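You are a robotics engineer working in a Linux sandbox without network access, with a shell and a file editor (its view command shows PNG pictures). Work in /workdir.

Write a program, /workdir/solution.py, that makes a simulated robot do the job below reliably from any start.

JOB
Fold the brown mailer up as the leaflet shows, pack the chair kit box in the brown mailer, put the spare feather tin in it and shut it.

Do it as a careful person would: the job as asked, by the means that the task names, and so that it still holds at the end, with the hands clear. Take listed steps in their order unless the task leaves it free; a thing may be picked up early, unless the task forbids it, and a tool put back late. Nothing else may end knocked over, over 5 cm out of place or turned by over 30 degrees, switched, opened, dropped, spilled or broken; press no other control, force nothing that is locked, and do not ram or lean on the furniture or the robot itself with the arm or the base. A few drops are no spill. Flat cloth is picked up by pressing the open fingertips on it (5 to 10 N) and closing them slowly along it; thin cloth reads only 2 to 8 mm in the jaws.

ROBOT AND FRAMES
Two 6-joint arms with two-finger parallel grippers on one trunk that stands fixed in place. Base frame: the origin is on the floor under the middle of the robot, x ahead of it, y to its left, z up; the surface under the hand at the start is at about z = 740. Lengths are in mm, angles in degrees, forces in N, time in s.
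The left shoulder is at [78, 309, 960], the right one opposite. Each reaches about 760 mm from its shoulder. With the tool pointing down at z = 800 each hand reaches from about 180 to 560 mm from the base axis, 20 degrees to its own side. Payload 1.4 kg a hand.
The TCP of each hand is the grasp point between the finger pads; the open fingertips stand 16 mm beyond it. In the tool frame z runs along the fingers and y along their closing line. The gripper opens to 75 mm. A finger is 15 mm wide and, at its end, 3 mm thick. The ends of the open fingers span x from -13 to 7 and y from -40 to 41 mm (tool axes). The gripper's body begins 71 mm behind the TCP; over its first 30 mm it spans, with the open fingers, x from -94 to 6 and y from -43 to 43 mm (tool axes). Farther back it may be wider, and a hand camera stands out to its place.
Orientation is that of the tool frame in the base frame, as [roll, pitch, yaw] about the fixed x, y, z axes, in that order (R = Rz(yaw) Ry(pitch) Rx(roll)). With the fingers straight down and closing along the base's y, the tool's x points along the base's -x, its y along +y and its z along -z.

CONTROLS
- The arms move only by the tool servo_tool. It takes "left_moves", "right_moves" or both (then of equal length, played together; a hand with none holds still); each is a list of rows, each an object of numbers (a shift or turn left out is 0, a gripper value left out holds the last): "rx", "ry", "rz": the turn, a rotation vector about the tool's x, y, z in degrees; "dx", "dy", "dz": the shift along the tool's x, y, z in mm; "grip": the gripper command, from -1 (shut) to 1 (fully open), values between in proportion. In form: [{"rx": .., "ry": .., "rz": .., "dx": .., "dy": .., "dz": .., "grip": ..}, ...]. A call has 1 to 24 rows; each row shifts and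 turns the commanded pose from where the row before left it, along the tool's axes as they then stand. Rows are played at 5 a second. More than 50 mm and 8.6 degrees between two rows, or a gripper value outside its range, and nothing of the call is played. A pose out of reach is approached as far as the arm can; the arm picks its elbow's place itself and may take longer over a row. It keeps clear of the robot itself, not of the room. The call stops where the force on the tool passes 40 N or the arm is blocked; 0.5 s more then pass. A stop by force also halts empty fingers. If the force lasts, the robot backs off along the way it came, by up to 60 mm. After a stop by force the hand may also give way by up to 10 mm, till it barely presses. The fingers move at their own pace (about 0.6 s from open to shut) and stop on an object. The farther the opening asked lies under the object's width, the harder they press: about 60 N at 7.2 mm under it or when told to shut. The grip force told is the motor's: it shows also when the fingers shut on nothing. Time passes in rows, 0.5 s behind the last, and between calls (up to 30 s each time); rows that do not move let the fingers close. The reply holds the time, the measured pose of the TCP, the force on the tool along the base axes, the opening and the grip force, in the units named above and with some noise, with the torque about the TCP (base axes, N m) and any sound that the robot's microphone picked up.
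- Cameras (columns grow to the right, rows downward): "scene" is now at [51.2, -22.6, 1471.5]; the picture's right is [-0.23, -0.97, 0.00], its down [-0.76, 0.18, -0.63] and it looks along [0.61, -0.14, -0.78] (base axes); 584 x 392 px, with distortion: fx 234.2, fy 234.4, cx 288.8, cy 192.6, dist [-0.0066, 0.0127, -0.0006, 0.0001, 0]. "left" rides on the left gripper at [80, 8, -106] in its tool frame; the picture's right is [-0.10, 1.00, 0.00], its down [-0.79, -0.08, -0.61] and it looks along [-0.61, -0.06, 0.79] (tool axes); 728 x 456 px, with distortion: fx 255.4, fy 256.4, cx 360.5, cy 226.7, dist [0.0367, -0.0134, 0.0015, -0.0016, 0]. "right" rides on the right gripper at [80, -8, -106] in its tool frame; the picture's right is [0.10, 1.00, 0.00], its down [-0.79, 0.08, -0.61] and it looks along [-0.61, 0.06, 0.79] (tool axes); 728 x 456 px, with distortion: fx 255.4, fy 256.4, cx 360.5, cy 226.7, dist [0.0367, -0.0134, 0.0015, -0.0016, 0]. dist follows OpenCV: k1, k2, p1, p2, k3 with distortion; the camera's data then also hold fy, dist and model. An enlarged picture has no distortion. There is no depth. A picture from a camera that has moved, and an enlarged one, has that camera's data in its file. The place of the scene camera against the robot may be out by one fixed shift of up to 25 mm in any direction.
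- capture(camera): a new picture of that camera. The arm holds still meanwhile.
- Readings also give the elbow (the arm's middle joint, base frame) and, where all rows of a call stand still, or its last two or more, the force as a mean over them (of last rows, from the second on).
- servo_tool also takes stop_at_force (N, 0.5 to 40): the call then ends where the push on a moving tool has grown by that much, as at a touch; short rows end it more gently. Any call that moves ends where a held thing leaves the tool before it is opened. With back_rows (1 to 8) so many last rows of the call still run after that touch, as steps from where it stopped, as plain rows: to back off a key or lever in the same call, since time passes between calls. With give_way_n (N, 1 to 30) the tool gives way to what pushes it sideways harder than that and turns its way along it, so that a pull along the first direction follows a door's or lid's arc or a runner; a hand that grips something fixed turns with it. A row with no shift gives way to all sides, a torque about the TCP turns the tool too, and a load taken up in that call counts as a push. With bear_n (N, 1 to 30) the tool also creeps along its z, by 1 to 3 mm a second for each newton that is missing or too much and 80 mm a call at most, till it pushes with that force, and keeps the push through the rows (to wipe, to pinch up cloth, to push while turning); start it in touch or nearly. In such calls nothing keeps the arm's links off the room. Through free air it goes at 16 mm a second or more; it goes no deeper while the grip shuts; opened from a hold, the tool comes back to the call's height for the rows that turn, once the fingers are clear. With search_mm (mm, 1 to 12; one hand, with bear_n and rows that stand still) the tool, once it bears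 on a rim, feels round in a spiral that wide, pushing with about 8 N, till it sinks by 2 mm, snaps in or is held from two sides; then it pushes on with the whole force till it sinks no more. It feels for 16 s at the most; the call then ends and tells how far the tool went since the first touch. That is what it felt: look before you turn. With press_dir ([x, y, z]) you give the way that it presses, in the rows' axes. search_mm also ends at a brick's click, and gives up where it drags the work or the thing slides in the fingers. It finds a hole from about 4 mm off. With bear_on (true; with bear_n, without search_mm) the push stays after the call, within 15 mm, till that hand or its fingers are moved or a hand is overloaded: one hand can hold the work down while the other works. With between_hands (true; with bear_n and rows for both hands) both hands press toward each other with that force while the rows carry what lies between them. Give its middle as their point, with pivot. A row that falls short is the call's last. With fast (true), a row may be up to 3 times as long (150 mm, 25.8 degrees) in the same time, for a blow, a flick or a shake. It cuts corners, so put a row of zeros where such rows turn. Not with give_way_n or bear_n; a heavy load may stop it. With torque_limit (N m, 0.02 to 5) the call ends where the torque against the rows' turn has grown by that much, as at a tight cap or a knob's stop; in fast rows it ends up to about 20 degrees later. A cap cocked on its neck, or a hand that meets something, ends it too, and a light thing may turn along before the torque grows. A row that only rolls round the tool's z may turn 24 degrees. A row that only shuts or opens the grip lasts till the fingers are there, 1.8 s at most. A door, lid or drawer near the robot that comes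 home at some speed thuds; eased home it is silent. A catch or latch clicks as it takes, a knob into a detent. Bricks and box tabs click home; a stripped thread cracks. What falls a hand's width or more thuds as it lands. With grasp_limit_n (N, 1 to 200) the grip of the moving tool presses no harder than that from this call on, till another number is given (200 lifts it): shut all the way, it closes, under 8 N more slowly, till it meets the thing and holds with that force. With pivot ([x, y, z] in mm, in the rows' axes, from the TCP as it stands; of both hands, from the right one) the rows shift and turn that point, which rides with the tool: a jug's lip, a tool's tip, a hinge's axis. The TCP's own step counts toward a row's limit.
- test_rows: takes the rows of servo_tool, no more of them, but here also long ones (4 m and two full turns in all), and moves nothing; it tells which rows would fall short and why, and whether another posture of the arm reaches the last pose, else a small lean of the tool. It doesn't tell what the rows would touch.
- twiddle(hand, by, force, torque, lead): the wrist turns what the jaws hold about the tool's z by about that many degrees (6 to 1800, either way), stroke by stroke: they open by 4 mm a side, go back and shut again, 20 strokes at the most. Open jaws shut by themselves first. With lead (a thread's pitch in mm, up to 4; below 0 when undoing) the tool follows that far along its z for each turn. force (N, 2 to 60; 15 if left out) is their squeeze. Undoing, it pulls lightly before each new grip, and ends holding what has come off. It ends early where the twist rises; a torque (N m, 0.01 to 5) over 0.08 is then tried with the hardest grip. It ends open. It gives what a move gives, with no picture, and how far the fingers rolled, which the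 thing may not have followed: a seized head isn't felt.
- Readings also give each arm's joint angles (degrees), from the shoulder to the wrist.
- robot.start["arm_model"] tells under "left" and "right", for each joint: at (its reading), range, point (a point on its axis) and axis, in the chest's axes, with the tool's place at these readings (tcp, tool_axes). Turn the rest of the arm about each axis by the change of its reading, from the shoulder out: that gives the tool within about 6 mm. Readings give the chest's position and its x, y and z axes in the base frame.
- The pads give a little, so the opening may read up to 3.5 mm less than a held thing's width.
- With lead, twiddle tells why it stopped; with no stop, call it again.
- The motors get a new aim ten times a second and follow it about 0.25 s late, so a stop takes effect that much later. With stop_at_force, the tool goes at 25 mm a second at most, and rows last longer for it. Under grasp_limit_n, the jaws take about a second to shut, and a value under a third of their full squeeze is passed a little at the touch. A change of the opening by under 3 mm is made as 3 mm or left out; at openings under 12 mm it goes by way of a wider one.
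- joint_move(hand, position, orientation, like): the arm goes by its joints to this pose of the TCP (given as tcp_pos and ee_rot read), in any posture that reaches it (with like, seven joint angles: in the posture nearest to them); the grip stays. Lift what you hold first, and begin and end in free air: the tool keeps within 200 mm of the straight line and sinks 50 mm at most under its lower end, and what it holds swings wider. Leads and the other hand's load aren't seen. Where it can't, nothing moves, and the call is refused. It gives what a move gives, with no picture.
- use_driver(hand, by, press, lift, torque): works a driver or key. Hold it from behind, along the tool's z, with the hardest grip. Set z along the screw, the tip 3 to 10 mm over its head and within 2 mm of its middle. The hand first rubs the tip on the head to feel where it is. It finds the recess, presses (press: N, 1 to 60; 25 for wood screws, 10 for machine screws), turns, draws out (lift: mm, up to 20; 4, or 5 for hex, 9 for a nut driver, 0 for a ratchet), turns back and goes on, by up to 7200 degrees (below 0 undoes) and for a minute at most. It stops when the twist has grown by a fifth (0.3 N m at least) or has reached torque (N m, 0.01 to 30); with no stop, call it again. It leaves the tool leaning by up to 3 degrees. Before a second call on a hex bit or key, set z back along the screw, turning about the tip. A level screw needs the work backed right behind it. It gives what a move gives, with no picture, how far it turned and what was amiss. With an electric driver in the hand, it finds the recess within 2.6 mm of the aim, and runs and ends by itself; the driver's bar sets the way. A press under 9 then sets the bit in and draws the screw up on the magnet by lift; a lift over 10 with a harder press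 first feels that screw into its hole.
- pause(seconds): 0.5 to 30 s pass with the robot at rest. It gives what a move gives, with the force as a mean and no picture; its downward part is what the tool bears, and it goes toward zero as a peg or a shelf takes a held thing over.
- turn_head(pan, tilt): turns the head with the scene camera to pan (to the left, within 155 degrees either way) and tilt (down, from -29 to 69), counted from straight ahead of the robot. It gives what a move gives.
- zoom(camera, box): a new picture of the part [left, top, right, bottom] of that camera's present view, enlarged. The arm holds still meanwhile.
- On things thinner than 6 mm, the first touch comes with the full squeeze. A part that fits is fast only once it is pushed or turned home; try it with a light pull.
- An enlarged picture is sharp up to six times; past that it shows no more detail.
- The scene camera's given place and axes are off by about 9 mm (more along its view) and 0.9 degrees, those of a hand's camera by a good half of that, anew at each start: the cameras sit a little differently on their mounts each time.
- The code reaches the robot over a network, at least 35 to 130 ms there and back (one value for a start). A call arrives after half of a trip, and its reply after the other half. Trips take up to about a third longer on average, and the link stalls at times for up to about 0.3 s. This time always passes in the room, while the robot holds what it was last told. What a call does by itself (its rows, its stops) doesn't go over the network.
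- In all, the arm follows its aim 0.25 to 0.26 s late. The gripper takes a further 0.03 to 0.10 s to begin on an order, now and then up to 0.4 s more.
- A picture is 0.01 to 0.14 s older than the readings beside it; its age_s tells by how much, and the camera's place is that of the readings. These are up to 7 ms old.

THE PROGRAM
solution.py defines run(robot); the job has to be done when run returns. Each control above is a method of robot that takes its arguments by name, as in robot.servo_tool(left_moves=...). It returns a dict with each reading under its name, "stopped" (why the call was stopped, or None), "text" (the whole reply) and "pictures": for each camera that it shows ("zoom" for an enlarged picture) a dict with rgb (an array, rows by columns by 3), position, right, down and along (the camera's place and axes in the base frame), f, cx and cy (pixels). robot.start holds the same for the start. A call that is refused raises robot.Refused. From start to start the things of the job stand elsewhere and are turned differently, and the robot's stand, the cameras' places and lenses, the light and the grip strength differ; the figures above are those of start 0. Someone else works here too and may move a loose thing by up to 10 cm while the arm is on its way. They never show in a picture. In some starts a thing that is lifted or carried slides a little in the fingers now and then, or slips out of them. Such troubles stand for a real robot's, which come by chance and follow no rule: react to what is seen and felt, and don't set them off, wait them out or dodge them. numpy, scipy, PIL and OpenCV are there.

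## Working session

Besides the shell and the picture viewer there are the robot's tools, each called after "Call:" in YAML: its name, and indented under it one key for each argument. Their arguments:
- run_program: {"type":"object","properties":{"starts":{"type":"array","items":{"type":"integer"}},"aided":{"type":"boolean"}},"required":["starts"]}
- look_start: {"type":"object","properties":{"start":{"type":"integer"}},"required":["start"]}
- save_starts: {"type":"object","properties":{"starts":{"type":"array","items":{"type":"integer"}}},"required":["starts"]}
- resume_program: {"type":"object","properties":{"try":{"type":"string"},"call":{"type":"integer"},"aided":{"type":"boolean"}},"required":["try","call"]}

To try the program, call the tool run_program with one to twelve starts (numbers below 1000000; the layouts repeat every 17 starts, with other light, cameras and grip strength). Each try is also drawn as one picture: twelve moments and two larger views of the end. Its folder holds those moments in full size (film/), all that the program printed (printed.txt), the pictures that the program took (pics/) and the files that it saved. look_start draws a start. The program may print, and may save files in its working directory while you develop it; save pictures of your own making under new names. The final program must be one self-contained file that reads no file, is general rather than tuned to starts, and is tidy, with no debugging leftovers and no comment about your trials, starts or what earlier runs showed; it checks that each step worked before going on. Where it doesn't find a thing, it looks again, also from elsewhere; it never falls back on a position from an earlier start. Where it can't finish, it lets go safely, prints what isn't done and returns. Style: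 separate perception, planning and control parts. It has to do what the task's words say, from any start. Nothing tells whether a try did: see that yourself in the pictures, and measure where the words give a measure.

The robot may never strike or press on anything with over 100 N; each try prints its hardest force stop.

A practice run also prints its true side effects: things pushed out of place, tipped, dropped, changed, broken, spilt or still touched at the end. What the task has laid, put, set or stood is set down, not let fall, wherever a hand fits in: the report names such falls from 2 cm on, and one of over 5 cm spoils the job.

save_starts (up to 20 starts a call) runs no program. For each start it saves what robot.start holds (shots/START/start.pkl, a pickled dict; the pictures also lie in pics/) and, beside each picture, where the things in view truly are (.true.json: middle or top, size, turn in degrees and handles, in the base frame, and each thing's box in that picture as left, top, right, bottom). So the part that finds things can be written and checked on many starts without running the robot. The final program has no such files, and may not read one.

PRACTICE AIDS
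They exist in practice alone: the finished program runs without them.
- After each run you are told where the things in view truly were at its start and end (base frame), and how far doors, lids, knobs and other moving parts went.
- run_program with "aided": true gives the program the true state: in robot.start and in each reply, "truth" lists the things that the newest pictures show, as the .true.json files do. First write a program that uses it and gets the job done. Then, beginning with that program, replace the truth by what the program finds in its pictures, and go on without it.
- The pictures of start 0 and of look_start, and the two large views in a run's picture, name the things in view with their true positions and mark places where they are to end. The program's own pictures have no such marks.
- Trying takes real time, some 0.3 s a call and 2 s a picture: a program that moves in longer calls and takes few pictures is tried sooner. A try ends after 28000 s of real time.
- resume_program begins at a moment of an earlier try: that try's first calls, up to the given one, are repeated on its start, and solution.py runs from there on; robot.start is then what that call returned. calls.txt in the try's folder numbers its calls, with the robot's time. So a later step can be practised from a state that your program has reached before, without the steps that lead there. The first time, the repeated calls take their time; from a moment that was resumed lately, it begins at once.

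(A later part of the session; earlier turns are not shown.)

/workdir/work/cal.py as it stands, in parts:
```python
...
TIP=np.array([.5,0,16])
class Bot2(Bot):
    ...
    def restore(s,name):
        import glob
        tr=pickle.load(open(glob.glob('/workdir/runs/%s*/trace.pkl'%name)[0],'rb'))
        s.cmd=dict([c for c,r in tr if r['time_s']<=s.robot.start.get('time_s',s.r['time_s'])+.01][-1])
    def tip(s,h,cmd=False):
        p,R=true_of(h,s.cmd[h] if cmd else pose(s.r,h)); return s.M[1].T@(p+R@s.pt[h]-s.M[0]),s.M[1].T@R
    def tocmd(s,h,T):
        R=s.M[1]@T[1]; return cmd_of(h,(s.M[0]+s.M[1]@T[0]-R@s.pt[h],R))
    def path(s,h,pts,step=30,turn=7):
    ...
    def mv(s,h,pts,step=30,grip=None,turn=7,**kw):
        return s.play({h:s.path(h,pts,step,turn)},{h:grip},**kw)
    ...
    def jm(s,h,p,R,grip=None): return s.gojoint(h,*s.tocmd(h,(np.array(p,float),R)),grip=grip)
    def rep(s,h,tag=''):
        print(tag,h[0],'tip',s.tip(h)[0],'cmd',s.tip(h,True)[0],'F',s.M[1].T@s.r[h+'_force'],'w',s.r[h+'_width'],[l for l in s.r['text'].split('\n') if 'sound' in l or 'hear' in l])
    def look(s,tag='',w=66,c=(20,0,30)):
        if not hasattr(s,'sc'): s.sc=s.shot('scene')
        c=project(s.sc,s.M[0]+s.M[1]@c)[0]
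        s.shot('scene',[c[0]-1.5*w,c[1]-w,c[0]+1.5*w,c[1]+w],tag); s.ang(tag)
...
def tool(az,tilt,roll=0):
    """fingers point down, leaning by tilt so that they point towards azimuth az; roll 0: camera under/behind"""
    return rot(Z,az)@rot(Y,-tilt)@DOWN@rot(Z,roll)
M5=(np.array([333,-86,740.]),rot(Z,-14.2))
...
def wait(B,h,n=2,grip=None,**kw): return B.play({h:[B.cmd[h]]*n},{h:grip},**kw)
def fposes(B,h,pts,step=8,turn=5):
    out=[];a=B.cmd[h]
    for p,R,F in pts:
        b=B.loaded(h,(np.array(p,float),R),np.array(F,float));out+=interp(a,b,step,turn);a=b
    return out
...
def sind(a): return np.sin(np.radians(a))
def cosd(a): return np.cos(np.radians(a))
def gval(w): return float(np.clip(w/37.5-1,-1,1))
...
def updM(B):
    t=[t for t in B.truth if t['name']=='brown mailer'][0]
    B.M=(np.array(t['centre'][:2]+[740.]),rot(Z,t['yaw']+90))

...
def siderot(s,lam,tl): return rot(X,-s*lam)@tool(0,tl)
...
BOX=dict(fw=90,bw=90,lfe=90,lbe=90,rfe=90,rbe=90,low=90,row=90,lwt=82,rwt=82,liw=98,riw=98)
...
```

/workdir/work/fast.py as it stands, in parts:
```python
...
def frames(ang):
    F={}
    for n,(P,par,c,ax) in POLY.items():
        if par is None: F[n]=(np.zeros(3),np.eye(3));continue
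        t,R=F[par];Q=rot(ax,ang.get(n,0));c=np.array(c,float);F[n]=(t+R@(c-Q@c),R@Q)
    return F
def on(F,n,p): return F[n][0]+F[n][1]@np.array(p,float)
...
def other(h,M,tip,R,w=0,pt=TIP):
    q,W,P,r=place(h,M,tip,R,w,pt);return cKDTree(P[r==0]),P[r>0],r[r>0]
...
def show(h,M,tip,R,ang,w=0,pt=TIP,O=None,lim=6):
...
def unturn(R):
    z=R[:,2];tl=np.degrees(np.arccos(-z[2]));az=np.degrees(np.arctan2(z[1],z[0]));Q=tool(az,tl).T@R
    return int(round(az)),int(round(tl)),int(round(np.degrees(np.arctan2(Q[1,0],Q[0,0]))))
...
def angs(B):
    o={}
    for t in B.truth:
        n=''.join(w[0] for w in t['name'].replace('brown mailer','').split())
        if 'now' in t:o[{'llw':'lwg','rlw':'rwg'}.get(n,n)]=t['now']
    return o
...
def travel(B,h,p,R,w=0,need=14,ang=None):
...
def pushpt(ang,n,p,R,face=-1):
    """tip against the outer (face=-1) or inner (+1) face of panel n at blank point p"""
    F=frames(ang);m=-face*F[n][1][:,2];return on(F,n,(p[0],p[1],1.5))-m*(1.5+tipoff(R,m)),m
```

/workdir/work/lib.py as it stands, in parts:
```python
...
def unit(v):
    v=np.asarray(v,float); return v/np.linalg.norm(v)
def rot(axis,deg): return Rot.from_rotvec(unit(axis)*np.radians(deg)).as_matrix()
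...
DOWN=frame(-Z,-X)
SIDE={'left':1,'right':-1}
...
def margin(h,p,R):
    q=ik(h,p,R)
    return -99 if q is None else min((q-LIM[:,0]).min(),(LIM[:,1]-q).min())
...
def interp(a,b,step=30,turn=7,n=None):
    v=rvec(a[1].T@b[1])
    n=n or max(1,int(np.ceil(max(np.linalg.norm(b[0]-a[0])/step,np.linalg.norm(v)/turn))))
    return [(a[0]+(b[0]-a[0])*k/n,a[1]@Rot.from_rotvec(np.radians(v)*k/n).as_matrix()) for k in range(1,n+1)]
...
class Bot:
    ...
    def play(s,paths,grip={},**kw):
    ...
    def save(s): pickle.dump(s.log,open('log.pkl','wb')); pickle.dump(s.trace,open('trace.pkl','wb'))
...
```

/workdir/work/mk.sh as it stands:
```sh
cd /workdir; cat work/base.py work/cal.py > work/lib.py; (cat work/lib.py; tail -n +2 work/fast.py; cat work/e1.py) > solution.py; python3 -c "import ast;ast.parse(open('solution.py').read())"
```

View /workdir/work/m1.png

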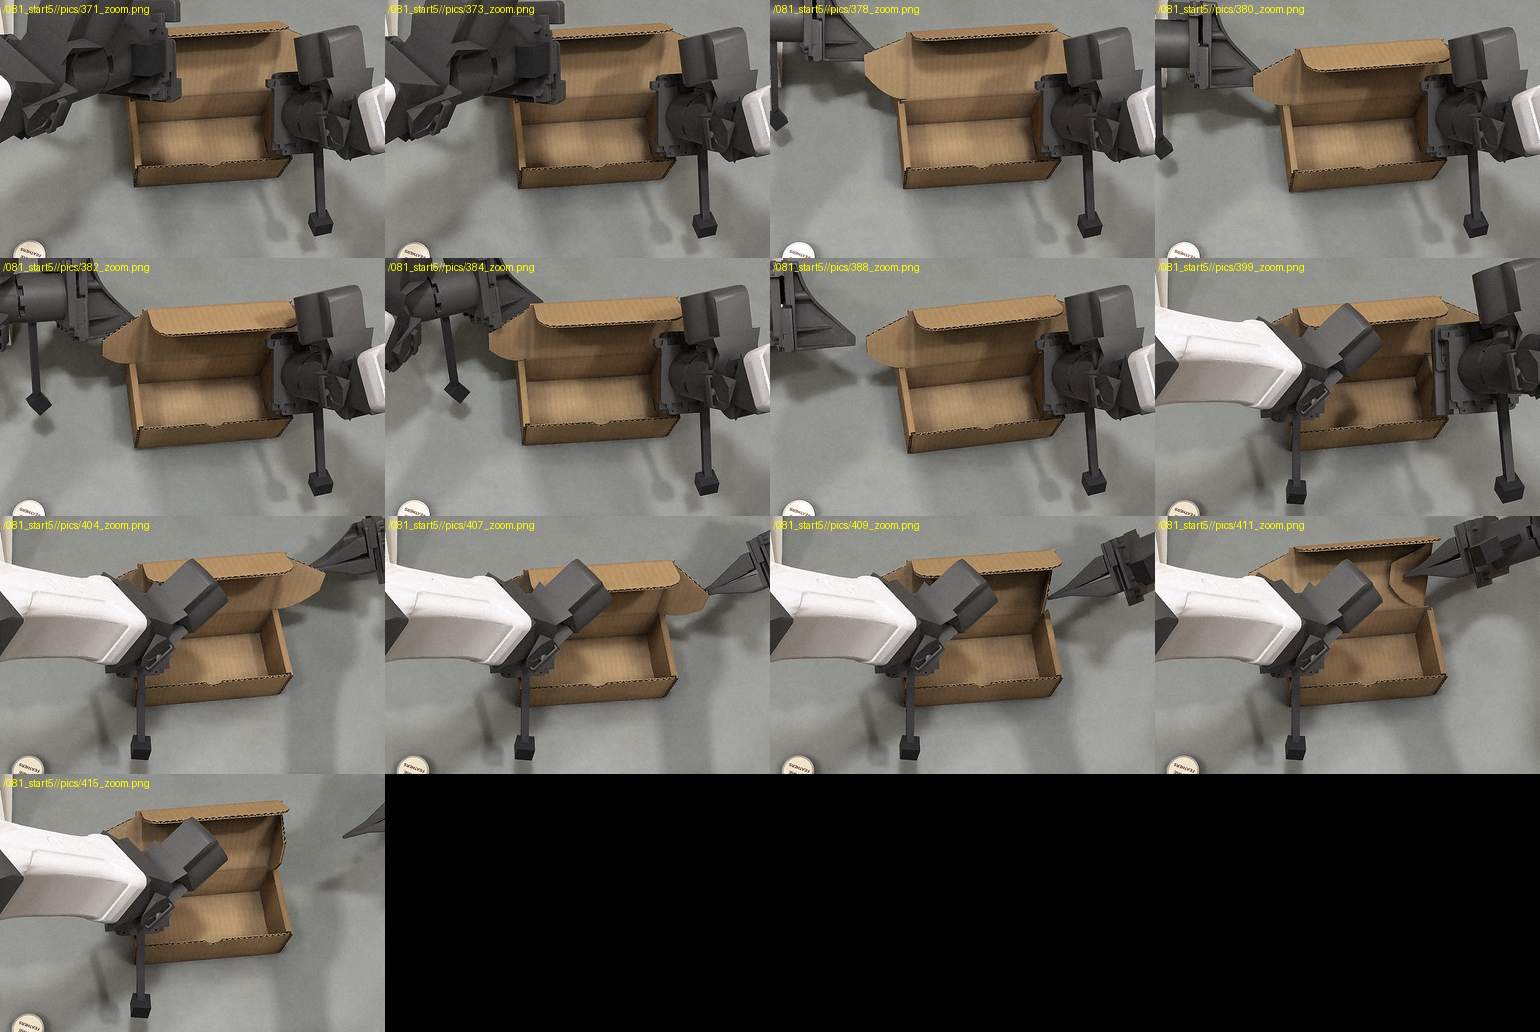

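```bash
cd /workdir/work; cat > t.py <<'E'
from fast import *; import lib; lib.pushpt=pushpt; lib.frames=frames; lib.on=on
M=(np.array([376,-141,740.]),rot(Z,1))
KEYS=[(-25,-24),(45,-10),(110,-28),(170,-40)]
for h in SIDE:
  s=SIDE[h];n=h[0]+'wg';o='left' if s<0 else 'right'
  O=other(o,M,np.array([-6,-s*100,32.]),siderot(-s,0,34),9)
  for az,tl in((50,70),(55,55)):
   for ro in (-90,-45,0,45,90,135,180):
    R=tool(-s*az,tl,-s*ro);print(h,az,tl,ro,end=': ')
    for th,l in KEYS:
        A=dict(BOX,bw=87,tf=74,l=l,**{n:th});p,m=pushpt(A,n,(116.5+54,s*(92.3+44)),R)
        if th<0:A[n]=0
        print(show(h,M,p,R,A,O=O,lim=4),end=' | ')
    print()
E
python3 t.py
```

```text
left 50 70 -90: r24 b73 lwg/f+ -1@21 lwg/f- -1@22 other 178 | r23 b19 lwg/f+ -1@3 lwg/f- -1@3 other 174 | r28 b82 lwg/f+ -0@-0 lwg/f- 0@0 other 126 | r28 b64 lwg/f+ 1@0 lwg/f- 0@0 other 88 | 
left 50 70 -45: r34 b99 lwg/f+ -1@27 lwg/f- -1@27 other 178 | r32 b90 lwg/f+ -1@9 lwg/f- -1@3 other 171 | r39 b98 lwg/f+ 0@0 lwg/f- 0@0 other 122 | r41 b99 lwg/f+ -0@-0 lwg/f- 0@-0 other 89 | 
left 50 70 0: r38 b99 lwg/f+ -1@24 lwg/f- -1@27 other 194 | r35 b99 lwg/f+ 1@12 lwg/f- -1@12 other 185 | r43 b99 lwg/f+ 1@0 lwg/f- 0@0 other 137 | r44 b99 lwg/f+ 0@0 lwg/f- 1@0 other 111 | 
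left 50 70 45: r37 b99 lwg/f+ -0@27 lwg/f- -1@27 other 231 | r35 b90 lwg/f+ 2@0 lwg/f- -0@0 other 204 | r40 b95 lwg/f+ 1@0 lwg/f- 0@0 other 160 | r42 b99 lwg/f+ -0@-0 lwg/f- 2@-0 other 150 | 
left 50 70 90: r31 b99 lwg/f+ -1@27 lwg/f- -1@27 other 209 | r27 b79 lwg/f+ 0@0 lwg/f- 0@-0 other 203 | r33 b87 lwg/f+ 0@0 lwg/f- 0@0 other 159 | r33 b99 lwg/f+ 0@0 lwg/f- 1@0 other 129 | 
left 50 70 135: r-9 b99 lwg/f+ -1@27 lwg/f- -1@27 other 201 | r-10 b63 lwg/f+ -0@0 lwg/f- 1@0 other 199 | r-13 b70 lwg/f+ -0@-0 lwg/f- 0@-0 other 151 | r-13 b99 lwg/f+ 0@0 lwg/f- 0@0 other 121 | 
left 50 70 180: r-55 b92 lwg/f+ -1@23 lwg/f- 0@27 other 220 | r-58 b37 lwg/f+ -1@12 lwg/f- 2@0 other 204 | r-60 b47 lwg/f+ -0@-0 lwg/f- 1@-0 other 162 | r-60 b83 lfe/body 3 lbe/f+ 4@64 low/f+ -1@61 low/body -1 lwt/f+ -1@61 lwt/body 1 liw/f+ 2@61 liw/body 3 lwg/f+ 1@0 lwg/f- 0@0 other 137 | 
left 55 55 -90: r18 b99 lwg/f+ -1@21 lwg/f- -1@21 other 172 | r22 b99 lwg/f+ -1@3 lwg/f- -1@3 other 169 | r25 b99 lwg/f+ 0@0 lwg/f- 1@0 other 120 | r24 b99 lwg/f+ 1@-0 lwg/f- -0@-0 other 87 | 
left 55 55 -45: r54 b99 lwg/f+ -1@24 lwg/f- -1@27 other 168 | r44 b99 lwg/f+ -1@9 lwg/f- -1@3 other 157 | r54 b99 lwg/f+ -0@-0 lwg/f- 0@-0 other 109 | r66 b99 lwg/f+ -0@-0 lwg/f- 0@-0 other 81 | 
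left 55 55 0: r60 b99 lwg/f+ -1@30 lwg/f- -1@27 other 178 | r49 b99 lwg/f+ 1@12 lwg/f- -1@12 other 163 | r58 b99 lwg/f+ 1@-0 lwg/f- -0@-0 other 118 | r71 b99 tf/f+ 4@51 lwg/f+ 0@0 lwg/f- 1@0 other 95 | 
left 55 55 45: r62 b99 lwg/f+ -0@27 lwg/f- -1@27 other 221 | r49 b94 lwg/f+ 2@-0 lwg/f- -0@-0 other 204 | r58 b99 lwg/f+ 1@-0 lwg/f- -0@-0 other 160 | r71 b99 tf/f- -0@51 lwg/f+ -0@0 lwg/f- 1@-0 other 141 | 
left 55 55 90: r46 b99 lwg/f+ -1@27 lwg/f- -1@27 other 206 | r43 b90 lwg/f+ 1@0 lwg/f- 0@0 other 203 | r39 b99 lwg/f+ 1@0 lwg/f- 0@0 other 157 | r39 b99 lwg/f+ 0@0 lwg/f- 1@0 other 126 | 
left 55 55 135: r1 b99 lwg/f+ -1@23 lwg/f- -1@27 other 186 | r-2 b99 lwg/f+ 0@-0 lwg/f- 1@-0 other 185 | r-6 b99 lwg/f+ 0@-0 lwg/f- -0@-0 other 138 | r-6 b99 lwg/f+ 0@0 lwg/f- -0@-0 other 104 | 
left 55 55 180: r-47 b99 lwg/f+ -1@27 lwg/f- -1@30 other 201 | r-50 b99 lwg/f+ -1@12 lwg/f- 2@-0 other 190 | r-54 b99 lwg/f+ 0@0 lwg/f- 1@0 other 146 | r-54 b99 lwg/f+ 1@-0 lwg/f- -0@-0 other 119 | 
right 50 70 -90: r-10 b89 rwg/f+ -1@22 rwg/f- -1@21 other 134 | r-15 b85 rwg/f+ -1@3 rwg/f- -1@3 other 130 | r-0 b85 rwg/f+ 0@0 rwg/f- 0@0 other 82 | r6 b64 rwg/f+ 0@0 rwg/f- 1@0 other 57 | 
right 50 70 -45: r29 b99 rwg/f+ -1@27 rwg/f- -1@27 other 132 | r22 b99 rwg/f+ -1@3 rwg/f- -1@9 other 120 | r18 b99 rwg/f+ 0@0 rwg/f- 0@0 other 71 | r25 b99 rwg/f+ 0@0 rwg/f- 0@0 other 54 | 
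right 50 70 0: r28 b99 rwg/f+ -1@27 rwg/f- -1@24 other 153 | r26 b99 rwg/f+ -1@12 rwg/f- 1@12 other 136 | r26 b99 rwg/f+ -0@-0 rwg/f- 1@-0 other 91 | r32 b99 rwg/f+ 1@0 rwg/f- 0@0 other 72 | 
right 50 70 45: r26 b99 rwg/f+ -1@27 rwg/f- -0@27 other 186 | r24 b96 rwg/f+ 0@-0 rwg/f- 2@-0 other 169 | r31 b99 rwg/f+ 0@0 rwg/f- 1@0 other 121 | r36 b99 rwg/f+ 2@-0 rwg/f- -0@-0 other 109 | 
right 50 70 90: r25 b99 rwg/f+ -1@27 rwg/f- -1@27 other 165 | r23 b87 rwg/f+ -0@0 rwg/f- 0@0 other 167 | r28 b90 rwg/f+ 0@0 rwg/f- 0@0 other 120 | r34 b99 rwg/f+ 1@-0 rwg/f- -0@-0 other 92 | 
right 50 70 135: r24 b99 rwg/f+ -1@27 rwg/f- -1@27 other 150 | r22 b99 rwg/f+ 1@0 rwg/f- -0@0 other 151 | r23 b89 rwg/f+ 0@-0 rwg/f- -0@-0 other 103 | r14 b99 rwg/f+ 0@0 rwg/f- 0@0 other 71 | 
right 50 70 180: r-15 b99 rwg/f+ 0@27 rwg/f- -1@23 other 179 | r-8 b68 rwg/f+ 2@-0 rwg/f- -1@12 other 168 | r-25 b60 rwg/f+ 1@0 rwg/f- 0@0 other 123 | r-33 b91 rfe/body 3 rbe/f- 4@64 row/f- -1@61 row/body -1 rwt/f- -1@61 rwt/body 1 riw/f- 2@61 riw/body 3 rwg/f+ 0@0 rwg/f- 1@0 other 97 | 
right 55 55 -90: r-28 b99 rwg/f+ -1@21 rwg/f- -1@21 other 124 | r-32 b99 rwg/f+ -1@3 rwg/f- -1@3 other 118 | r-18 b99 rwg/f+ 1@0 rwg/f- 0@0 other 70 | r-10 b99 rwg/f+ 0@0 rwg/f- 1@0 other 45 | 
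right 55 55 -45: r20 b99 rwg/f+ -1@27 rwg/f- -1@24 other 124 | r17 b99 rwg/f+ -1@3 rwg/f- -1@9 other 108 | r30 b99 rwg/f+ 0@-0 rwg/f- -0@-0 other 60 | r36 b99 rwg/f+ 0@-0 rwg/f- -0@-0 other 46 | 
right 55 55 0: r39 b99 rwg/f+ -1@27 rwg/f- -1@30 other 142 | r38 b99 rwg/f+ -1@12 rwg/f- 1@12 other 119 | r42 b99 rwg/f+ -0@-0 rwg/f- 1@-0 other 77 | r46 b99 tf/f- 4@51 rwg/f+ 1@0 rwg/f- 0@0 other 66 | 
right 55 55 45: r37 b99 rwg/f+ -1@27 rwg/f- -0@27 other 178 | r36 b99 rwg/f+ 0@-0 rwg/f- 2@-0 other 159 | r40 b99 rwg/f+ -0@-0 rwg/f- 1@-0 other 111 | r44 b99 tf/f+ -0@51 rwg/f+ 1@-0 rwg/f- -0@-0 other 100 | 
right 55 55 90: r36 b99 rwg/f+ -1@27 rwg/f- -1@27 other 155 | r35 b95 rwg/f+ -0@-0 rwg/f- 1@-0 other 156 | r38 b99 rwg/f+ 0@0 rwg/f- 1@0 other 109 | r42 b99 rwg/f+ 1@0 rwg/f- 0@0 other 77 | 
right 55 55 135: r35 b99 rwg/f+ -1@27 rwg/f- -1@23 other 137 | r34 b99 rwg/f+ 1@-0 rwg/f- 0@-0 other 135 | r37 b99 rwg/f+ -0@-0 rwg/f- 0@-0 other 88 | r32 b99 rwg/f+ -0@-0 rwg/f- 0@0 other 55 | 
right 55 55 180: r4 b99 rwg/f+ -1@30 rwg/f- -1@27 other 165 | r10 b99 rwg/f+ 2@0 rwg/f- -1@12 other 148 | r-4 b99 rwg/f+ 1@0 rwg/f- 0@0 other 108 | r-14 b99 rwg/f+ 0@0 rwg/f- 1@0 other 89 | 
```

```bash
cd /workdir/work; cat >> cal.py <<'E'
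WKEYS=[(-34,46,0,0),(5,44,14,3),(45,44,15,3.5),(80,44,5,3),(110,43,-3,3),(140,42,-10,3),(170,42,-15,3)]
def fold_wing(B,h,hold=4):
    s=SIDE[h];n=h[0]+'wg';B.known=dict(B.known,**angs(B));A=dict(B.known);B.pt[h]=TIP;R=tool(-s*50,66)
    def pt(k,f=1):
        th,d,dl,F=WKEYS[k];th+=A.get(n,0)*(k==0)
        p,m=pushpt(dict(A,l=A['l']+dl,**{n:th}),n,(116.5+54,s*(92.3+d)),R);return p,R,f*F*m
    q,R,F=pt(0);travel(B,h,q+s*38*Y,R);B.mv(h,[q]);B.look('at');B.save()
    for ks in((1,),(2,),(3,4),(5,6)):B.play({h:fposes(B,h,[pt(k) for k in ks],10)});B.rep(h);B.look('w')
    B.robot.pause(seconds=hold)
    B.play({h:fposes(B,h,[pt(k,0) for k in(5,4,3)],15)});t,R=B.tip(h,True);B.mv(h,[t-60*R[:,2]+s*20*Y]);B.look('back');B.save()
def grab_wall(B,h):
    s=SIDE[h];R=siderot(s,0,34);p=np.array([-6,s*100,32.]);B.pt[h]=TIP;travel(B,h,p-65*R[:,2],R,40);B.mv(h,[p],step=14);wait(B,h,4,-1,grasp_limit_n=40)
    B.play({h:fposes(B,h,[(p-2*Z,R,-6*Z)],4)});B.rep(h)
def drop_wall(B,h):
    s=SIDE[h];R=siderot(s,0,34);p=np.array([-6,s*100,32.]);B.mv(h,[p],step=8);wait(B,h,3,gval(40));B.mv(h,[p-70*R[:,2]])
def pack(B,h,name,goal,w,F):
    t=[t for t in B.truth if t['name']==name][0];c=B.M[1].T@(np.array(t['centre'])-B.M[0]);B.pt[h]=TIP
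    a=t['yaw']-np.degrees(np.arctan2(B.M[1][1,0],B.M[1][0,0]));p=np.array([c[0],c[1],6.])
    az=max([a,a+180] if 'kit' in name else range(-180,180,15),key=lambda a:margin(h,B.M[0]+B.M[1]@p,B.M[1]@tool(a,15)));R=tool(az,15)
    travel(B,h,p+70*Z,R,75);B.mv(h,[p],step=14);wait(B,h,6,-1,grasp_limit_n=F);B.rep(h,'got');B.mv(h,[p+30*Z],step=10);B.rep(h,'up')
    B.mv(h,[p+130*Z]);R=tool(-90,15);g=np.array([goal[0],goal[1],9.]);B.jm(h,g+110*Z,R);B.look('over');B.mv(h,[g+15*Z],step=15);B.mv(h,[g-2*Z],step=5);B.rep(h,'down')
    wait(B,h,4,gval(w+14));B.mv(h,[g+100*Z],step=20);B.look('put');B.save()
E
cat > e1.py <<'E'
def run(robot):
    B=Bot2(robot,M5);B.restore('080');h='right';L='left';B.M=(np.array([376,-141,740.]),rot(Z,1));B.known=dict(BOX,lbe=-81,rwg=16,tf=74,l=-24,bw=87)
    drop_wall(B,h);B.jm(h,[-60,-230,170],tool(0,20));B.look('s');updM(B)
    B.truth=B.truth+[dict(name='chair kit box',centre=[415,236,751],yaw=153)]
    pack(B,L,'chair kit box',(8,-24),46,20)
    B.truth=B.truth+[dict(name='spare feather tin',centre=[224,109,749],yaw=0)]
    pack(B,L,'spare feather tin',(4,56),45,15)
    B.jm(L,[-60,200,170],tool(-30,30));B.look('packed');updM(B);print([t for t in B.truth if 'kit' in t['name'] or 'tin' in t['name']])
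    grab_wall(B,h);B.look('h');updM(B);fold_wing(B,L);grab_wall(B,L);drop_wall(B,h);B.look('swap');updM(B);fold_wing(B,h)
    drop_wall(B,L);B.jm(L,[-60,230,170],tool(-30,30));B.look('end');B.save()
E
bash mk.sh
```

```text
(no output)
```

Call:
resume_program:
  try: "080_start5"
  call: 317
  aided: true

```text
start 5: the program crashed; ended at 446 s after 11 calls; force stops 0; side effects: order kit is still touched; picture: runs/082_start5/film.png
truly, at the start (base frame, mm): brown mailer middle [333.0, -86.0, 741.0], turned -104.0 degrees; chair kit box middle [415.0, 236.0, 751.0], turned 153.0 degrees; brown mailer inside top [337.0, -87.0, 743.0], turned -104.0 degrees; spare feather tin middle [224.0, 109.0, 749.0], turned 68.0 degrees; brown mailer front wall middle [252.0, -66.0, 741.0], turned to 0.0 degrees (shut 90.0, open 0.0); brown mailer back wall middle [415.0, -107.0, 741.0], turned to -0.0 degrees (shut 90.0, open 0.0); brown mailer left inner wall middle [384.0, 114.0, 741.0], turned to -0.0 degrees (shut 90.0, open 0.0); brown mailer right outer wall middle [300.0, -218.0, 741.0], turned to -0.0 degrees (shut 90.0, open 0.0); brown mailer right front ear middle [223.0, -185.0, 741.0], turned to -0.0 degrees (shut 90.0, open 0.0); brown mailer right back ear middle [383.0, -225.0, 741.0], turned to 0.0 degrees (shut 90.0, open 0.0); brown mailer left wall top middle [375.0, 81.0, 741.0], turned to -0.0 degrees (shut 90.0, open 0.0); brown mailer right wall top middle [291.0, -253.0, 741.0], turned to -0.0 degrees (shut 90.0, open 0.0); brown mailer left outer wall middle [366.0, 46.0, 741.0], turned to -0.0 degrees (shut 90.0, open 0.0); brown mailer left front ear middle [283.0, 53.0, 741.0], turned to -0.0 degrees (shut 90.0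, open 0.0); brown mailer left back ear middle [443.0, 13.0, 741.0], turned to 0.0 degrees (shut 90.0, open 0.0); brown mailer lid middle [495.0, -127.0, 741.0], turned to -0.0 degrees (shut 90.0, open 0.0)
truly, at the end (base frame, mm): brown mailer middle [373.0, -140.0, 741.0], turned -88.0 degrees; chair kit box middle [415.0, 237.0, 877.0], turned 153.0 degrees; brown mailer inside top [377.0, -140.0, 743.0], turned -88.0 degrees; spare feather tin middle [224.0, 109.0, 749.0], turned 68.0 degrees; brown mailer right wall top middle [377.0, -240.0, 807.0], turned to 82.6 degrees (shut 90.0, open 0.0); brown mailer right lid wing middle [447.0, -252.0, 854.0], turned to 15.6 degrees (shut 90.0, open 0.0); brown mailer right front ear middle [348.0, -242.0, 773.0], turned to 89.4 degrees (shut 90.0, open 0.0); brown mailer right outer wall middle [377.0, -244.0, 774.0], turned to 89.6 degrees (shut 90.0, open 0.0); brown mailer right inner wall middle [377.0, -237.0, 776.0], turned to 96.7 degrees (shut 90.0, open 0.0); brown mailer right back ear middle [407.0, -239.0, 773.0], turned to 89.4 degrees (shut 90.0, open 0.0); mailer leaflet middle [597.0, 348.0, 873.0], turned -90.0 degrees; brown mailer left lid wing middle [443.0, -21.0, 852.0], turned to 0.7 degrees (shut 90.0, open 0.0); brown mailer tuck flap middle [448.0, -137.0, 916.0], turned to 73.4 degrees (shut 90.0, open 0.0); brown mailer front wall middle [321.0, -142.0, 774.0], turned to 89.6 degrees (shut 90.0, open 0.0); brown mailer lid middle [448.0, -137.0, 852.0], turned to -22.8 degrees (shut 90.0, open 0.0); brown mailer left wall top middle [369.0, -40.0, 807.0], turned to 82.3 degrees (shut 90.0, open 0.0)
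truly, parts that move: brown mailer front wall turns from 90 (shut) to 0 (open) degrees: 0 at the start, 0 to 89.6 on the way, 89.6 at the end; brown mailer back wall turns from 90 (shut) to 0 (open) degrees: -0 at the start, -0 to 87.7 on the way, 87.7 at the end; brown mailer left inner wall turns from 90 (shut) to 0 (open) degrees: -0 at the start, -0 to 97 on the way, 97 at the end; brown mailer right outer wall turns from 90 (shut) to 0 (open) degrees: -0 at the start, -0 to 89.7 on the way, 89.6 at the end; brown mailer right front ear turns from 90 (shut) to 0 (open) degrees: -0 at the start, -0 to 89.5 on the way, 89.4 at the end; brown mailer right back ear turns from 90 (shut) to 0 (open) degrees: 0 at the start, 0 to 89.4 on the way, 89.4 at the end; brown mailer left wall top turns from 90 (shut) to 0 (open) degrees: -0 at the start, -0 to 82.3 on the way, 82.3 at the end; brown mailer right wall top turns from 90 (shut) to 0 (open) degrees: -0 at the start, -0 to 83.2 on the way, 82.6 at the end
s M[373.0, -140.0, 741.0] -88.0 t0 llwg=1 tf=73 l=-23 lwt=82 lbe=-79 liw=97 rwt=83 low=90 rlwg=16 lfe=89 rfe=89 row=90
got l tip [ 55.9 374.3   6. ] cmd [ 55.1 374.3   6. ] F [-0.9 -0.1  0.2] w 44.6 []
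up l tip [ 54.6 374.9  31.9] cmd [ 55.1 374.3  36. ] F [ 1.3 -0.5 -2.8] w 44.6 []
Traceback (most recent call last):
  File "solution.py", line 603, in run
    pack(B,L,'chair kit box',(8,-24),46,20)
    ~~~~^^^^^^^^^^^^^^^^^^^^^^^^^^^^^^^^^^^
  File "solution.py", line 455, in pack
    B.mv(h,[p+130*Z]);R=tool(-90,15);g=np.array([goal[0],goal[1],9.]);B.jm(h,g+110*Z,R);B.look('over');B.mv(h,[g+15*Z],step=15);B.mv(h,[g-2*Z],step=5);B.rep(h,'down')
                                                                      ~~~~^^^^^^^^^^^^^
  File "solution.py", line 154, in jm
    def jm(s,h,p,R,grip=None): return s.gojoint(h,*s.tocmd(h,(np.array(p,float),R)),grip=grip)
                                                   ~~~~~~~^^^^^^^^^^^^^^^^^^^^^^^^^
  File "solution.py", line 130, in tocmd
    R=s.M[1]@T[1]; return cmd_of(h,(s.M[0]+s.M[1]@T[0]-R@s.pt[h],R))
                          ~~~~~~^^^^^^^^^^^^^^^^^^^^^^^^^^^^^^^^^^^^
  File "solution.py", line 116, in cmd_of
    A=true_of(h,C);C=(C[0]+T[0]-A[0],T[1]@A[1].T@C[1])
  File "solution.py", line 109, in true_of
    if q is None: raise RuntimeError('reach %s %s'%(h,T[0]))
                  ^^^^^^^^^^^^^^^^^^^^^^^^^^^^^^^^^^^^^^^^^^
RuntimeError: reach left [ 381.7 -160.1  874.6]
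```

```bash
cd /workdir/work; cat >> cal.py <<'E'
def carry(B,h,xy,yaw,lift=10):
    t,R=B.tip(h);B.mv(h,[(t+lift*Z,R)],step=6);M0=B.M;M1=(np.array([xy[0],xy[1],740.]),rot(Z,yaw));path=[]
    for M in interp(M0,M1,15,4):B.M=M;path.append(B.tocmd(h,(t+lift*Z,R)))
    B.play({h:path});B.mv(h,[(t,R)],step=5)
E
cat > e1.py <<'E'
def run(robot):
    B=Bot2(robot,M5);B.restore('080');h='right';L='left';B.M=(np.array([376,-141,740.]),rot(Z,1));B.known=dict(BOX,lbe=-81,rwg=16,tf=74,l=-24,bw=87)
    B.look('s');B.jm(L,[-40,280,230],tool(-30,30));carry(B,h,(340,-70),0)
    drop_wall(B,h);B.jm(h,[-40,-250,170],tool(0,20));B.look('s');updM(B)
    B.truth=B.truth+[dict(name='chair kit box',centre=[415,236,751],yaw=153)]
    pack(B,L,'chair kit box',(8,-24),46,20)
    B.truth=B.truth+[dict(name='spare feather tin',centre=[224,109,749],yaw=0)]
    pack(B,L,'spare feather tin',(4,56),45,15)
    B.jm(L,[-40,200,170],tool(-30,30));B.look('packed');updM(B);print([t for t in B.truth if 'kit' in t['name'] or 'tin' in t['name']])
    grab_wall(B,h);B.look('h');updM(B);fold_wing(B,L);grab_wall(B,L);drop_wall(B,h);B.look('swap');updM(B);fold_wing(B,h)
    drop_wall(B,L);B.jm(L,[-40,230,170],tool(-30,30));B.look('end');B.save()
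E
bash mk.sh
```

```text
(no output)
```

Call:
resume_program:
  try: "080_start5"
  call: 317
  aided: true

```text
start 5: the program crashed; ended at 440 s after 9 calls; force stops 0; side effects: none; picture: runs/083_start5/film.png
truly, at the start (base frame, mm): brown mailer middle [333.0, -86.0, 741.0], turned -104.0 degrees; chair kit box middle [415.0, 236.0, 751.0], turned 153.0 degrees; brown mailer inside top [337.0, -87.0, 743.0], turned -104.0 degrees; spare feather tin middle [224.0, 109.0, 749.0], turned 68.0 degrees; brown mailer front wall middle [252.0, -66.0, 741.0], turned to 0.0 degrees (shut 90.0, open 0.0); brown mailer back wall middle [415.0, -107.0, 741.0], turned to -0.0 degrees (shut 90.0, open 0.0); brown mailer left inner wall middle [384.0, 114.0, 741.0], turned to -0.0 degrees (shut 90.0, open 0.0); brown mailer right outer wall middle [300.0, -218.0, 741.0], turned to -0.0 degrees (shut 90.0, open 0.0); brown mailer right front ear middle [223.0, -185.0, 741.0], turned to -0.0 degrees (shut 90.0, open 0.0); brown mailer right back ear middle [383.0, -225.0, 741.0], turned to 0.0 degrees (shut 90.0, open 0.0); brown mailer left wall top middle [375.0, 81.0, 741.0], turned to -0.0 degrees (shut 90.0, open 0.0); brown mailer right wall top middle [291.0, -253.0, 741.0], turned to -0.0 degrees (shut 90.0, open 0.0); brown mailer left outer wall middle [366.0, 46.0, 741.0], turned to -0.0 degrees (shut 90.0, open 0.0); brown mailer left front ear middle [283.0, 53.0, 741.0], turned to -0.0 degrees (shut 90.0, open 0.0); brown mailer left back ear middle [443.0, 13.0, 741.0], turned to 0.0 degrees (shut 90.0, open 0.0); brown mailer lid middle [495.0, -127.0, 741.0], turned to -0.0 degrees (shut 90.0, open 0.0)
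truly, at the end (base frame, mm): brown mailer middle [336.0, -69.0, 741.0], turned -89.0 degrees; chair kit box middle [415.0, 236.0, 751.0], turned 153.0 degrees; brown mailer inside top [340.0, -69.0, 743.0], turned -89.0 degrees; spare feather tin middle [224.0, 109.0, 749.0], turned 68.0 degrees; brown mailer right inner wall middle [338.0, -165.0, 776.0], turned to 96.8 degrees (shut 90.0, open 0.0); brown mailer right outer wall middle [338.0, -172.0, 774.0], turned to 89.6 degrees (shut 90.0, open 0.0); brown mailer right front ear middle [309.0, -169.0, 773.0], turned to 89.4 degrees (shut 90.0, open 0.0); brown mailer right wall top middle [338.0, -169.0, 807.0], turned to 82.5 degrees (shut 90.0, open 0.0); brown mailer right back ear middle [368.0, -169.0, 773.0], turned to 89.4 degrees (shut 90.0, open 0.0); brown mailer right lid wing middle [408.0, -183.0, 854.0], turned to 15.6 degrees (shut 90.0, open 0.0); brown mailer front wall middle [285.0, -69.0, 774.0], turned to 89.6 degrees (shut 90.0, open 0.0); brown mailer back wall middle [389.0, -68.0, 774.0], turned to 87.7 degrees (shut 90.0, open 0.0); brown mailer lid middle [412.0, -68.0, 851.0], turned to -23.5 degrees (shut 90.0, open 0.0); brown mailer left lid wing middle [410.0, 48.0, 851.0], turned to 0.7 degrees (shut 90.0, open 0.0); brown mailer tuck flap middle [412.0, -68.0, 916.0], turned to 73.4 degrees (shut 90.0, open 0.0); brown mailer left inner wall middle [335.0, 28.0, 776.0], turned to 97.0 degrees (shut 90.0, open 0.0)
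truly, parts that move: brown mailer front wall turns from 90 (shut) to 0 (open) degrees: 0 at the start, 0 to 89.6 on the way, 89.6 at the end; brown mailer back wall turns from 90 (shut) to 0 (open) degrees: -0 at the start, -0 to 87.7 on the way, 87.7 at the end; brown mailer left inner wall turns from 90 (shut) to 0 (open) degrees: -0 at the start, -0 to 97 on the way, 97 at the end; brown mailer right outer wall turns from 90 (shut) to 0 (open) degrees: -0 at the start, -0 to 89.7 on the way, 89.6 at the end; brown mailer right front ear turns from 90 (shut) to 0 (open) degrees: -0 at the start, -0 to 89.5 on the way, 89.4 at the end; brown mailer right back ear turns from 90 (shut) to 0 (open) degrees: 0 at the start, 0 to 89.4 on the way, 89.4 at the end; brown mailer left wall top turns from 90 (shut) to 0 (open) degrees: -0 at the start, -0 to 82.3 on the way, 82.3 at the end; brown mailer right wall top turns from 90 (shut) to 0 (open) degrees: -0 at the start, -0 to 83.2 on the way, 82.5 at the end
s M[376.0, -141.0, 742.0] -89.0 t0 riw=97 rfe=90 row=90 rwt=83 rbe=89 llwg=1 fw=90 rlwg=16 tf=74 bw=87 l=-24 lwt=82
  >> right hand out of reach, approached as far as the arm can: row 1 (row 1: the arm would meet the robot's body; short by 19.0 mm and 0.0 degrees)
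short
```

```bash
cd /workdir/work; cat >> cal.py <<'E'
def park(B,h,w=0):
    B.pt[h]=TIP;travel(B,h,B.M[1].T@(np.array([330,SIDE[h]*330,950.])-B.M[0]),B.M[1].T@DOWN,w)
E
cat > e1.py <<'E'
def run(robot):
    B=Bot2(robot,M5);B.restore('080');h='right';L='left';B.M=(np.array([376,-141,740.]),rot(Z,1));B.known=dict(BOX,lbe=-81,rwg=16,tf=74,l=-24,bw=87)
    B.look('s');park(B,L);carry(B,h,(362,-80),0)
    drop_wall(B,h);park(B,h);B.look('s');updM(B)
    B.truth=B.truth+[dict(name='chair kit box',centre=[415,236,751],yaw=153)]
    pack(B,L,'chair kit box',(8,-24),46,20)
    B.truth=B.truth+[dict(name='spare feather tin',centre=[224,109,749],yaw=0)]
    pack(B,L,'spare feather tin',(4,56),45,15)
    park(B,L);B.look('packed');updM(B);print([t for t in B.truth if 'kit' in t['name'] or 'tin' in t['name']])
    grab_wall(B,h);B.look('h');updM(B);fold_wing(B,L);grab_wall(B,L);drop_wall(B,h);B.look('swap');updM(B);fold_wing(B,h)
    drop_wall(B,L);park(B,L);B.look('end');B.save()
E
bash mk.sh
```

```text
(no output)
```

Call:
resume_program:
  try: "080_start5"
  call: 317
  aided: true

```text
start 5: the program crashed; ended at 467 s after 25 calls; force stops 0; side effects: none; picture: runs/084_start5/film.png
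truly, at the start (base frame, mm): brown mailer middle [333.0, -86.0, 741.0], turned -104.0 degrees; chair kit box middle [415.0, 236.0, 751.0], turned 153.0 degrees; brown mailer inside top [337.0, -87.0, 743.0], turned -104.0 degrees; spare feather tin middle [224.0, 109.0, 749.0], turned 68.0 degrees; brown mailer front wall middle [252.0, -66.0, 741.0], turned to 0.0 degrees (shut 90.0, open 0.0); brown mailer back wall middle [415.0, -107.0, 741.0], turned to -0.0 degrees (shut 90.0, open 0.0); brown mailer left inner wall middle [384.0, 114.0, 741.0], turned to -0.0 degrees (shut 90.0, open 0.0); brown mailer right outer wall middle [300.0, -218.0, 741.0], turned to -0.0 degrees (shut 90.0, open 0.0); brown mailer right front ear middle [223.0, -185.0, 741.0], turned to -0.0 degrees (shut 90.0, open 0.0); brown mailer right back ear middle [383.0, -225.0, 741.0], turned to 0.0 degrees (shut 90.0, open 0.0); brown mailer left wall top middle [375.0, 81.0, 741.0], turned to -0.0 degrees (shut 90.0, open 0.0); brown mailer right wall top middle [291.0, -253.0, 741.0], turned to -0.0 degrees (shut 90.0, open 0.0); brown mailer left outer wall middle [366.0, 46.0, 741.0], turned to -0.0 degrees (shut 90.0, open 0.0); brown mailer left front ear middle [283.0, 53.0, 741.0], turned to -0.0 degrees (shut 90.0, open 0.0); brown mailer left back ear middle [443.0, 13.0, 741.0], turned to 0.0 degrees (shut 90.0, open 0.0); brown mailer lid middle [495.0, -127.0, 741.0], turned to -0.0 degrees (shut 90.0, open 0.0)
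truly, at the end (base frame, mm): brown mailer middle [246.0, -206.0, 741.0], turned -70.0 degrees; chair kit box middle [368.0, -99.0, 751.0], turned 91.0 degrees; brown mailer inside top [250.0, -205.0, 743.0], turned -70.0 degrees; spare feather tin middle [224.0, 109.0, 749.0], turned 68.0 degrees; brown mailer right lid wing middle [340.0, -294.0, 856.0], turned to 15.6 degrees (shut 90.0, open 0.0); brown mailer tuck flap middle [297.0, -187.0, 918.0], turned to 72.7 degrees (shut 90.0, open 0.0); brown mailer right wall top middle [280.0, -300.0, 807.0], turned to 81.8 degrees (shut 90.0, open 0.0); brown mailer lid middle [307.0, -184.0, 854.0], turned to -18.0 degrees (shut 90.0, open 0.0); brown mailer right back ear middle [307.0, -290.0, 772.0], turned to 89.5 degrees (shut 90.0, open 0.0); brown mailer right outer wall middle [282.0, -303.0, 774.0], turned to 89.6 degrees (shut 90.0, open 0.0); brown mailer right inner wall middle [279.0, -296.0, 776.0], turned to 97.5 degrees (shut 90.0, open 0.0); brown mailer left back ear middle [279.0, -83.0, 773.0], turned to -79.4 degrees (shut 90.0, open 0.0); brown mailer left lid wing middle [266.0, -75.0, 854.0], turned to 1.4 degrees (shut 90.0, open 0.0); brown mailer right front ear middle [253.0, -310.0, 773.0], turned to 89.5 degrees (shut 90.0, open 0.0); brown mailer left outer wall middle [210.0, -109.0, 774.0], turned to 89.6 degrees (shut 90.0, open 0.0); brown mailer left wall top middle [211.0, -112.0, 807.0], turned to 82.3 degrees (shut 90.0, open 0.0)
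truly, parts that move: brown mailer front wall turns from 90 (shut) to 0 (open) degrees: 0 at the start, 0 to 89.6 on the way, 89.6 at the end; brown mailer back wall turns from 90 (shut) to 0 (open) degrees: -0 at the start, -0 to 91.2 on the way, 91.2 at the end; brown mailer left inner wall turns from 90 (shut) to 0 (open) degrees: -0 at the start, -0 to 97 on the way, 97 at the end; brown mailer right outer wall turns from 90 (shut) to 0 (open) degrees: -0 at the start, -0 to 89.7 on the way, 89.6 at the end; brown mailer right front ear turns from 90 (shut) to 0 (open) degrees: -0 at the start, -0 to 89.5 on the way, 89.5 at the end; brown mailer right back ear turns from 90 (shut) to 0 (open) degrees: 0 at the start, 0 to 89.5 on the way, 89.5 at the end; brown mailer left wall top turns from 90 (shut) to 0 (open) degrees: -0 at the start, -0 to 82.3 on the way, 82.3 at the end; brown mailer right wall top turns from 90 (shut) to 0 (open) degrees: -0 at the start, -0 to 83.2 on the way, 81.8 at the end
s M[376.0, -141.0, 742.0] -89.0 t0 riw=97 rfe=90 row=90 rwt=83 rbe=89 llwg=1 fw=90 rlwg=16 tf=74 bw=87 l=-24 lwt=82
s M[358.0, -78.0, 741.0] -89.0 t0 rlwg=16 rwt=82 row=90 rfe=89 riw=97 rbe=89 tf=73 l=-24 fw=90 bw=88 llwg=1
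got l tip [ 63.9 313.5   6.4] cmd [ 62.5 313.    6. ] F [-0.3  0.3 -0.4] w 44.6 []
up l tip [ 61.3 314.1  32.3] cmd [ 62.5 313.   36. ] F [-0.4  0.3 -1.4] w 44.6 []
over M[272.0, -199.0, 741.0] -75.0 t0 llwg=1 l=-18 tf=73 rlwg=16 lbe=-79 lwt=82 bw=90 liw=97 low=90 rwt=82 row=90 riw=97
down l tip [  9.1 -22.7   7.9] cmd [  8. -24.   7.] F [-0.3  0.7  1.1] w 44.6 []
put M[245.0, -206.0, 741.0] -71.0 t0 llwg=1 l=-18 rlwg=16 lbe=-79 tf=73 bw=91 lwt=82 rwt=82 liw=97 low=90 rbe=90 row=90
  >> left hand out of reach, approached as far as the arm can: row 5 (row 5: the arm would meet the robot's body; short by 14.0 mm and 0.0 degrees)
short
```

```bash
cd /workdir/work; python3 - <<'E'
s=open('cal.py').read()
s=s.replace("B.jm(h,g+110*Z,R);B.look('over')","B.jm(h,[0,240,140],R);B.mv(h,[[g[0]-10,g[1],125],g+85*Z]);B.look('over')")
open('cal.py','w').write(s)
E
grep -n "zoom" ../runs/084_start5/calls.txt | tail -5; cat > t.py <<'E'
from fast import *; import lib; lib.pushpt=pushpt; lib.frames=frames; lib.on=on
M=(np.array([358,-78,740.]),rot(Z,1));A=dict(BOX,l=-24,tf=73,bw=88)
for p in([0,240,140],[0,150,135],[0,80,130],[-2,-24,125],[8,-24,94],[8,-24,9],[4,56,9]):print(p,show('left',M,np.array(p,float),tool(-90,15),A,60,lim=15))
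E
python3 t.py
```

```text
317:317 428.7 s zoom
319:319 428.9 s zoom
328:328 442.5 s zoom
335:335 454.8 s zoom
340:340 461.8 s zoom
[0, 240, 140] r36 b99
[0, 150, 135] r37 b99
[0, 80, 130] r35 b99 tf/f+ 7@56
[-2, -24, 125] r23 b99 tf/f+ 3@70 tf/body 13
[8, -24, 94] r28 b99 tf/f+ -1@81 tf/body 2
[8, -24, 9] r43 b99 base/f+ 5@-0 base/f- 5@-0 fw/f- 7@65 bw/f+ -1@48 l/f+ -1@81 l/body 9 tf/j5 -19 tf/j6 10 rwg/f+ 5@63 table/f+ 8@-0 table/f- 8@-0
[4, 56, 9] r55 b99 base/f+ 5@0 base/f- 5@0 fw/f- 4@65 bw/f+ -1@59 l/f+ -1@65 l/body 13 tf/j5 -22 tf/j6 14 lwg/f+ 9@81 table/f+ 8@0 table/f- 8@0
```

```bash
cd /workdir/work; cat >> cal.py <<'E'
def forkpose(l,t,a,s,v,flip,lean=0):
    F=frames(dict(BOX,l=l,tf=t));A=on(F,'l',(216.3-a,v,0));Bp=on(F,'tf',(216.3+s,v,0));y=unit(A-Bp);z=np.cross(Y,y)
    z=z*cosd(lean)+Y*sind(lean);y=y*flip
    return (A+Bp)/2,np.c_[np.cross(y,z),y,z],np.linalg.norm(A-Bp)
E
cat > t.py <<'E'
from fast import *; import lib; lib.pushpt=pushpt; lib.frames=frames; lib.on=on
for xy,yaw in(((350,-90),25),((360,-80),12),((380,-60),0)):
  M=(np.array([*xy,740.]),rot(Z,yaw));A=dict(BOX,l=-24,tf=73,bw=88);print(xy,yaw)
  for p in([0,-24,94],[0,-24,9],[0,56,9]):print(p,show('left',M,np.array(p,float),tool(-90,15),A,54,lim=5))
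  for h,s in SIDE.items():
    print(h,'wall',show(h,M,np.array([-6,s*100,32.]),siderot(s,0,34),A,9,lim=-9),end=' wing ')
    for th,l in ((-34,-24),(45,-10),(170,-40)):
        A2=dict(A,l=l,**{h[0]+'wg':th});R=tool(-s*50,66);p,m=pushpt(A2,h[0]+'wg',(170,s*136),R);print(show(h,M,p,R,A2,lim=-9),end=' | ')
    print()
    for flip in(1,-1):
      for lean in(0,-s*25):
        print(' fork',flip,lean,end=' ')
        for l,t,a,b in((-15,95,10,45),(10,100,22,45),(45,80,40,40),(55,112,40,40),(66,112,40,40)):
            p,R,w=forkpose(l,t,a,b,0,flip,lean);print(unturn(R),show(h,M,p,R,dict(BOX,l=l,tf=t),w,lim=-9),end=' | ')
        print()
E
python3 t.py
```

```text
(350, -90) 25
[0, -24, 94] r31 b99 tf/f+ 4@81
[0, -24, 9] r46 b99 base/f+ 5@0 base/f- 5@0 fw/f- 3@65 bw/f+ 4@65 l/f+ 4@65
[0, 56, 9] r61 b90 base/f+ 5@0 base/f- 5@0 fw/f- 3@65 bw/f+ 4@65 l/f+ 4@65
left wall r33 b-23 wing r20 b57 | r18 b5 | r37 b75 | 
 fork 1 0 Traceback (most recent call last):
  File "/workdir/work/t.py", line 14, in <module>
    p,R,w=forkpose(l,t,a,b,0,flip,lean);print(unturn(R),show(h,M,p,R,dict(BOX,l=l,tf=t),w,lim=-9),end=' | ')
          ^^^^^^^^
NameError: name 'forkpose' is not defined. Did you mean: 'tuckpose'?
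```

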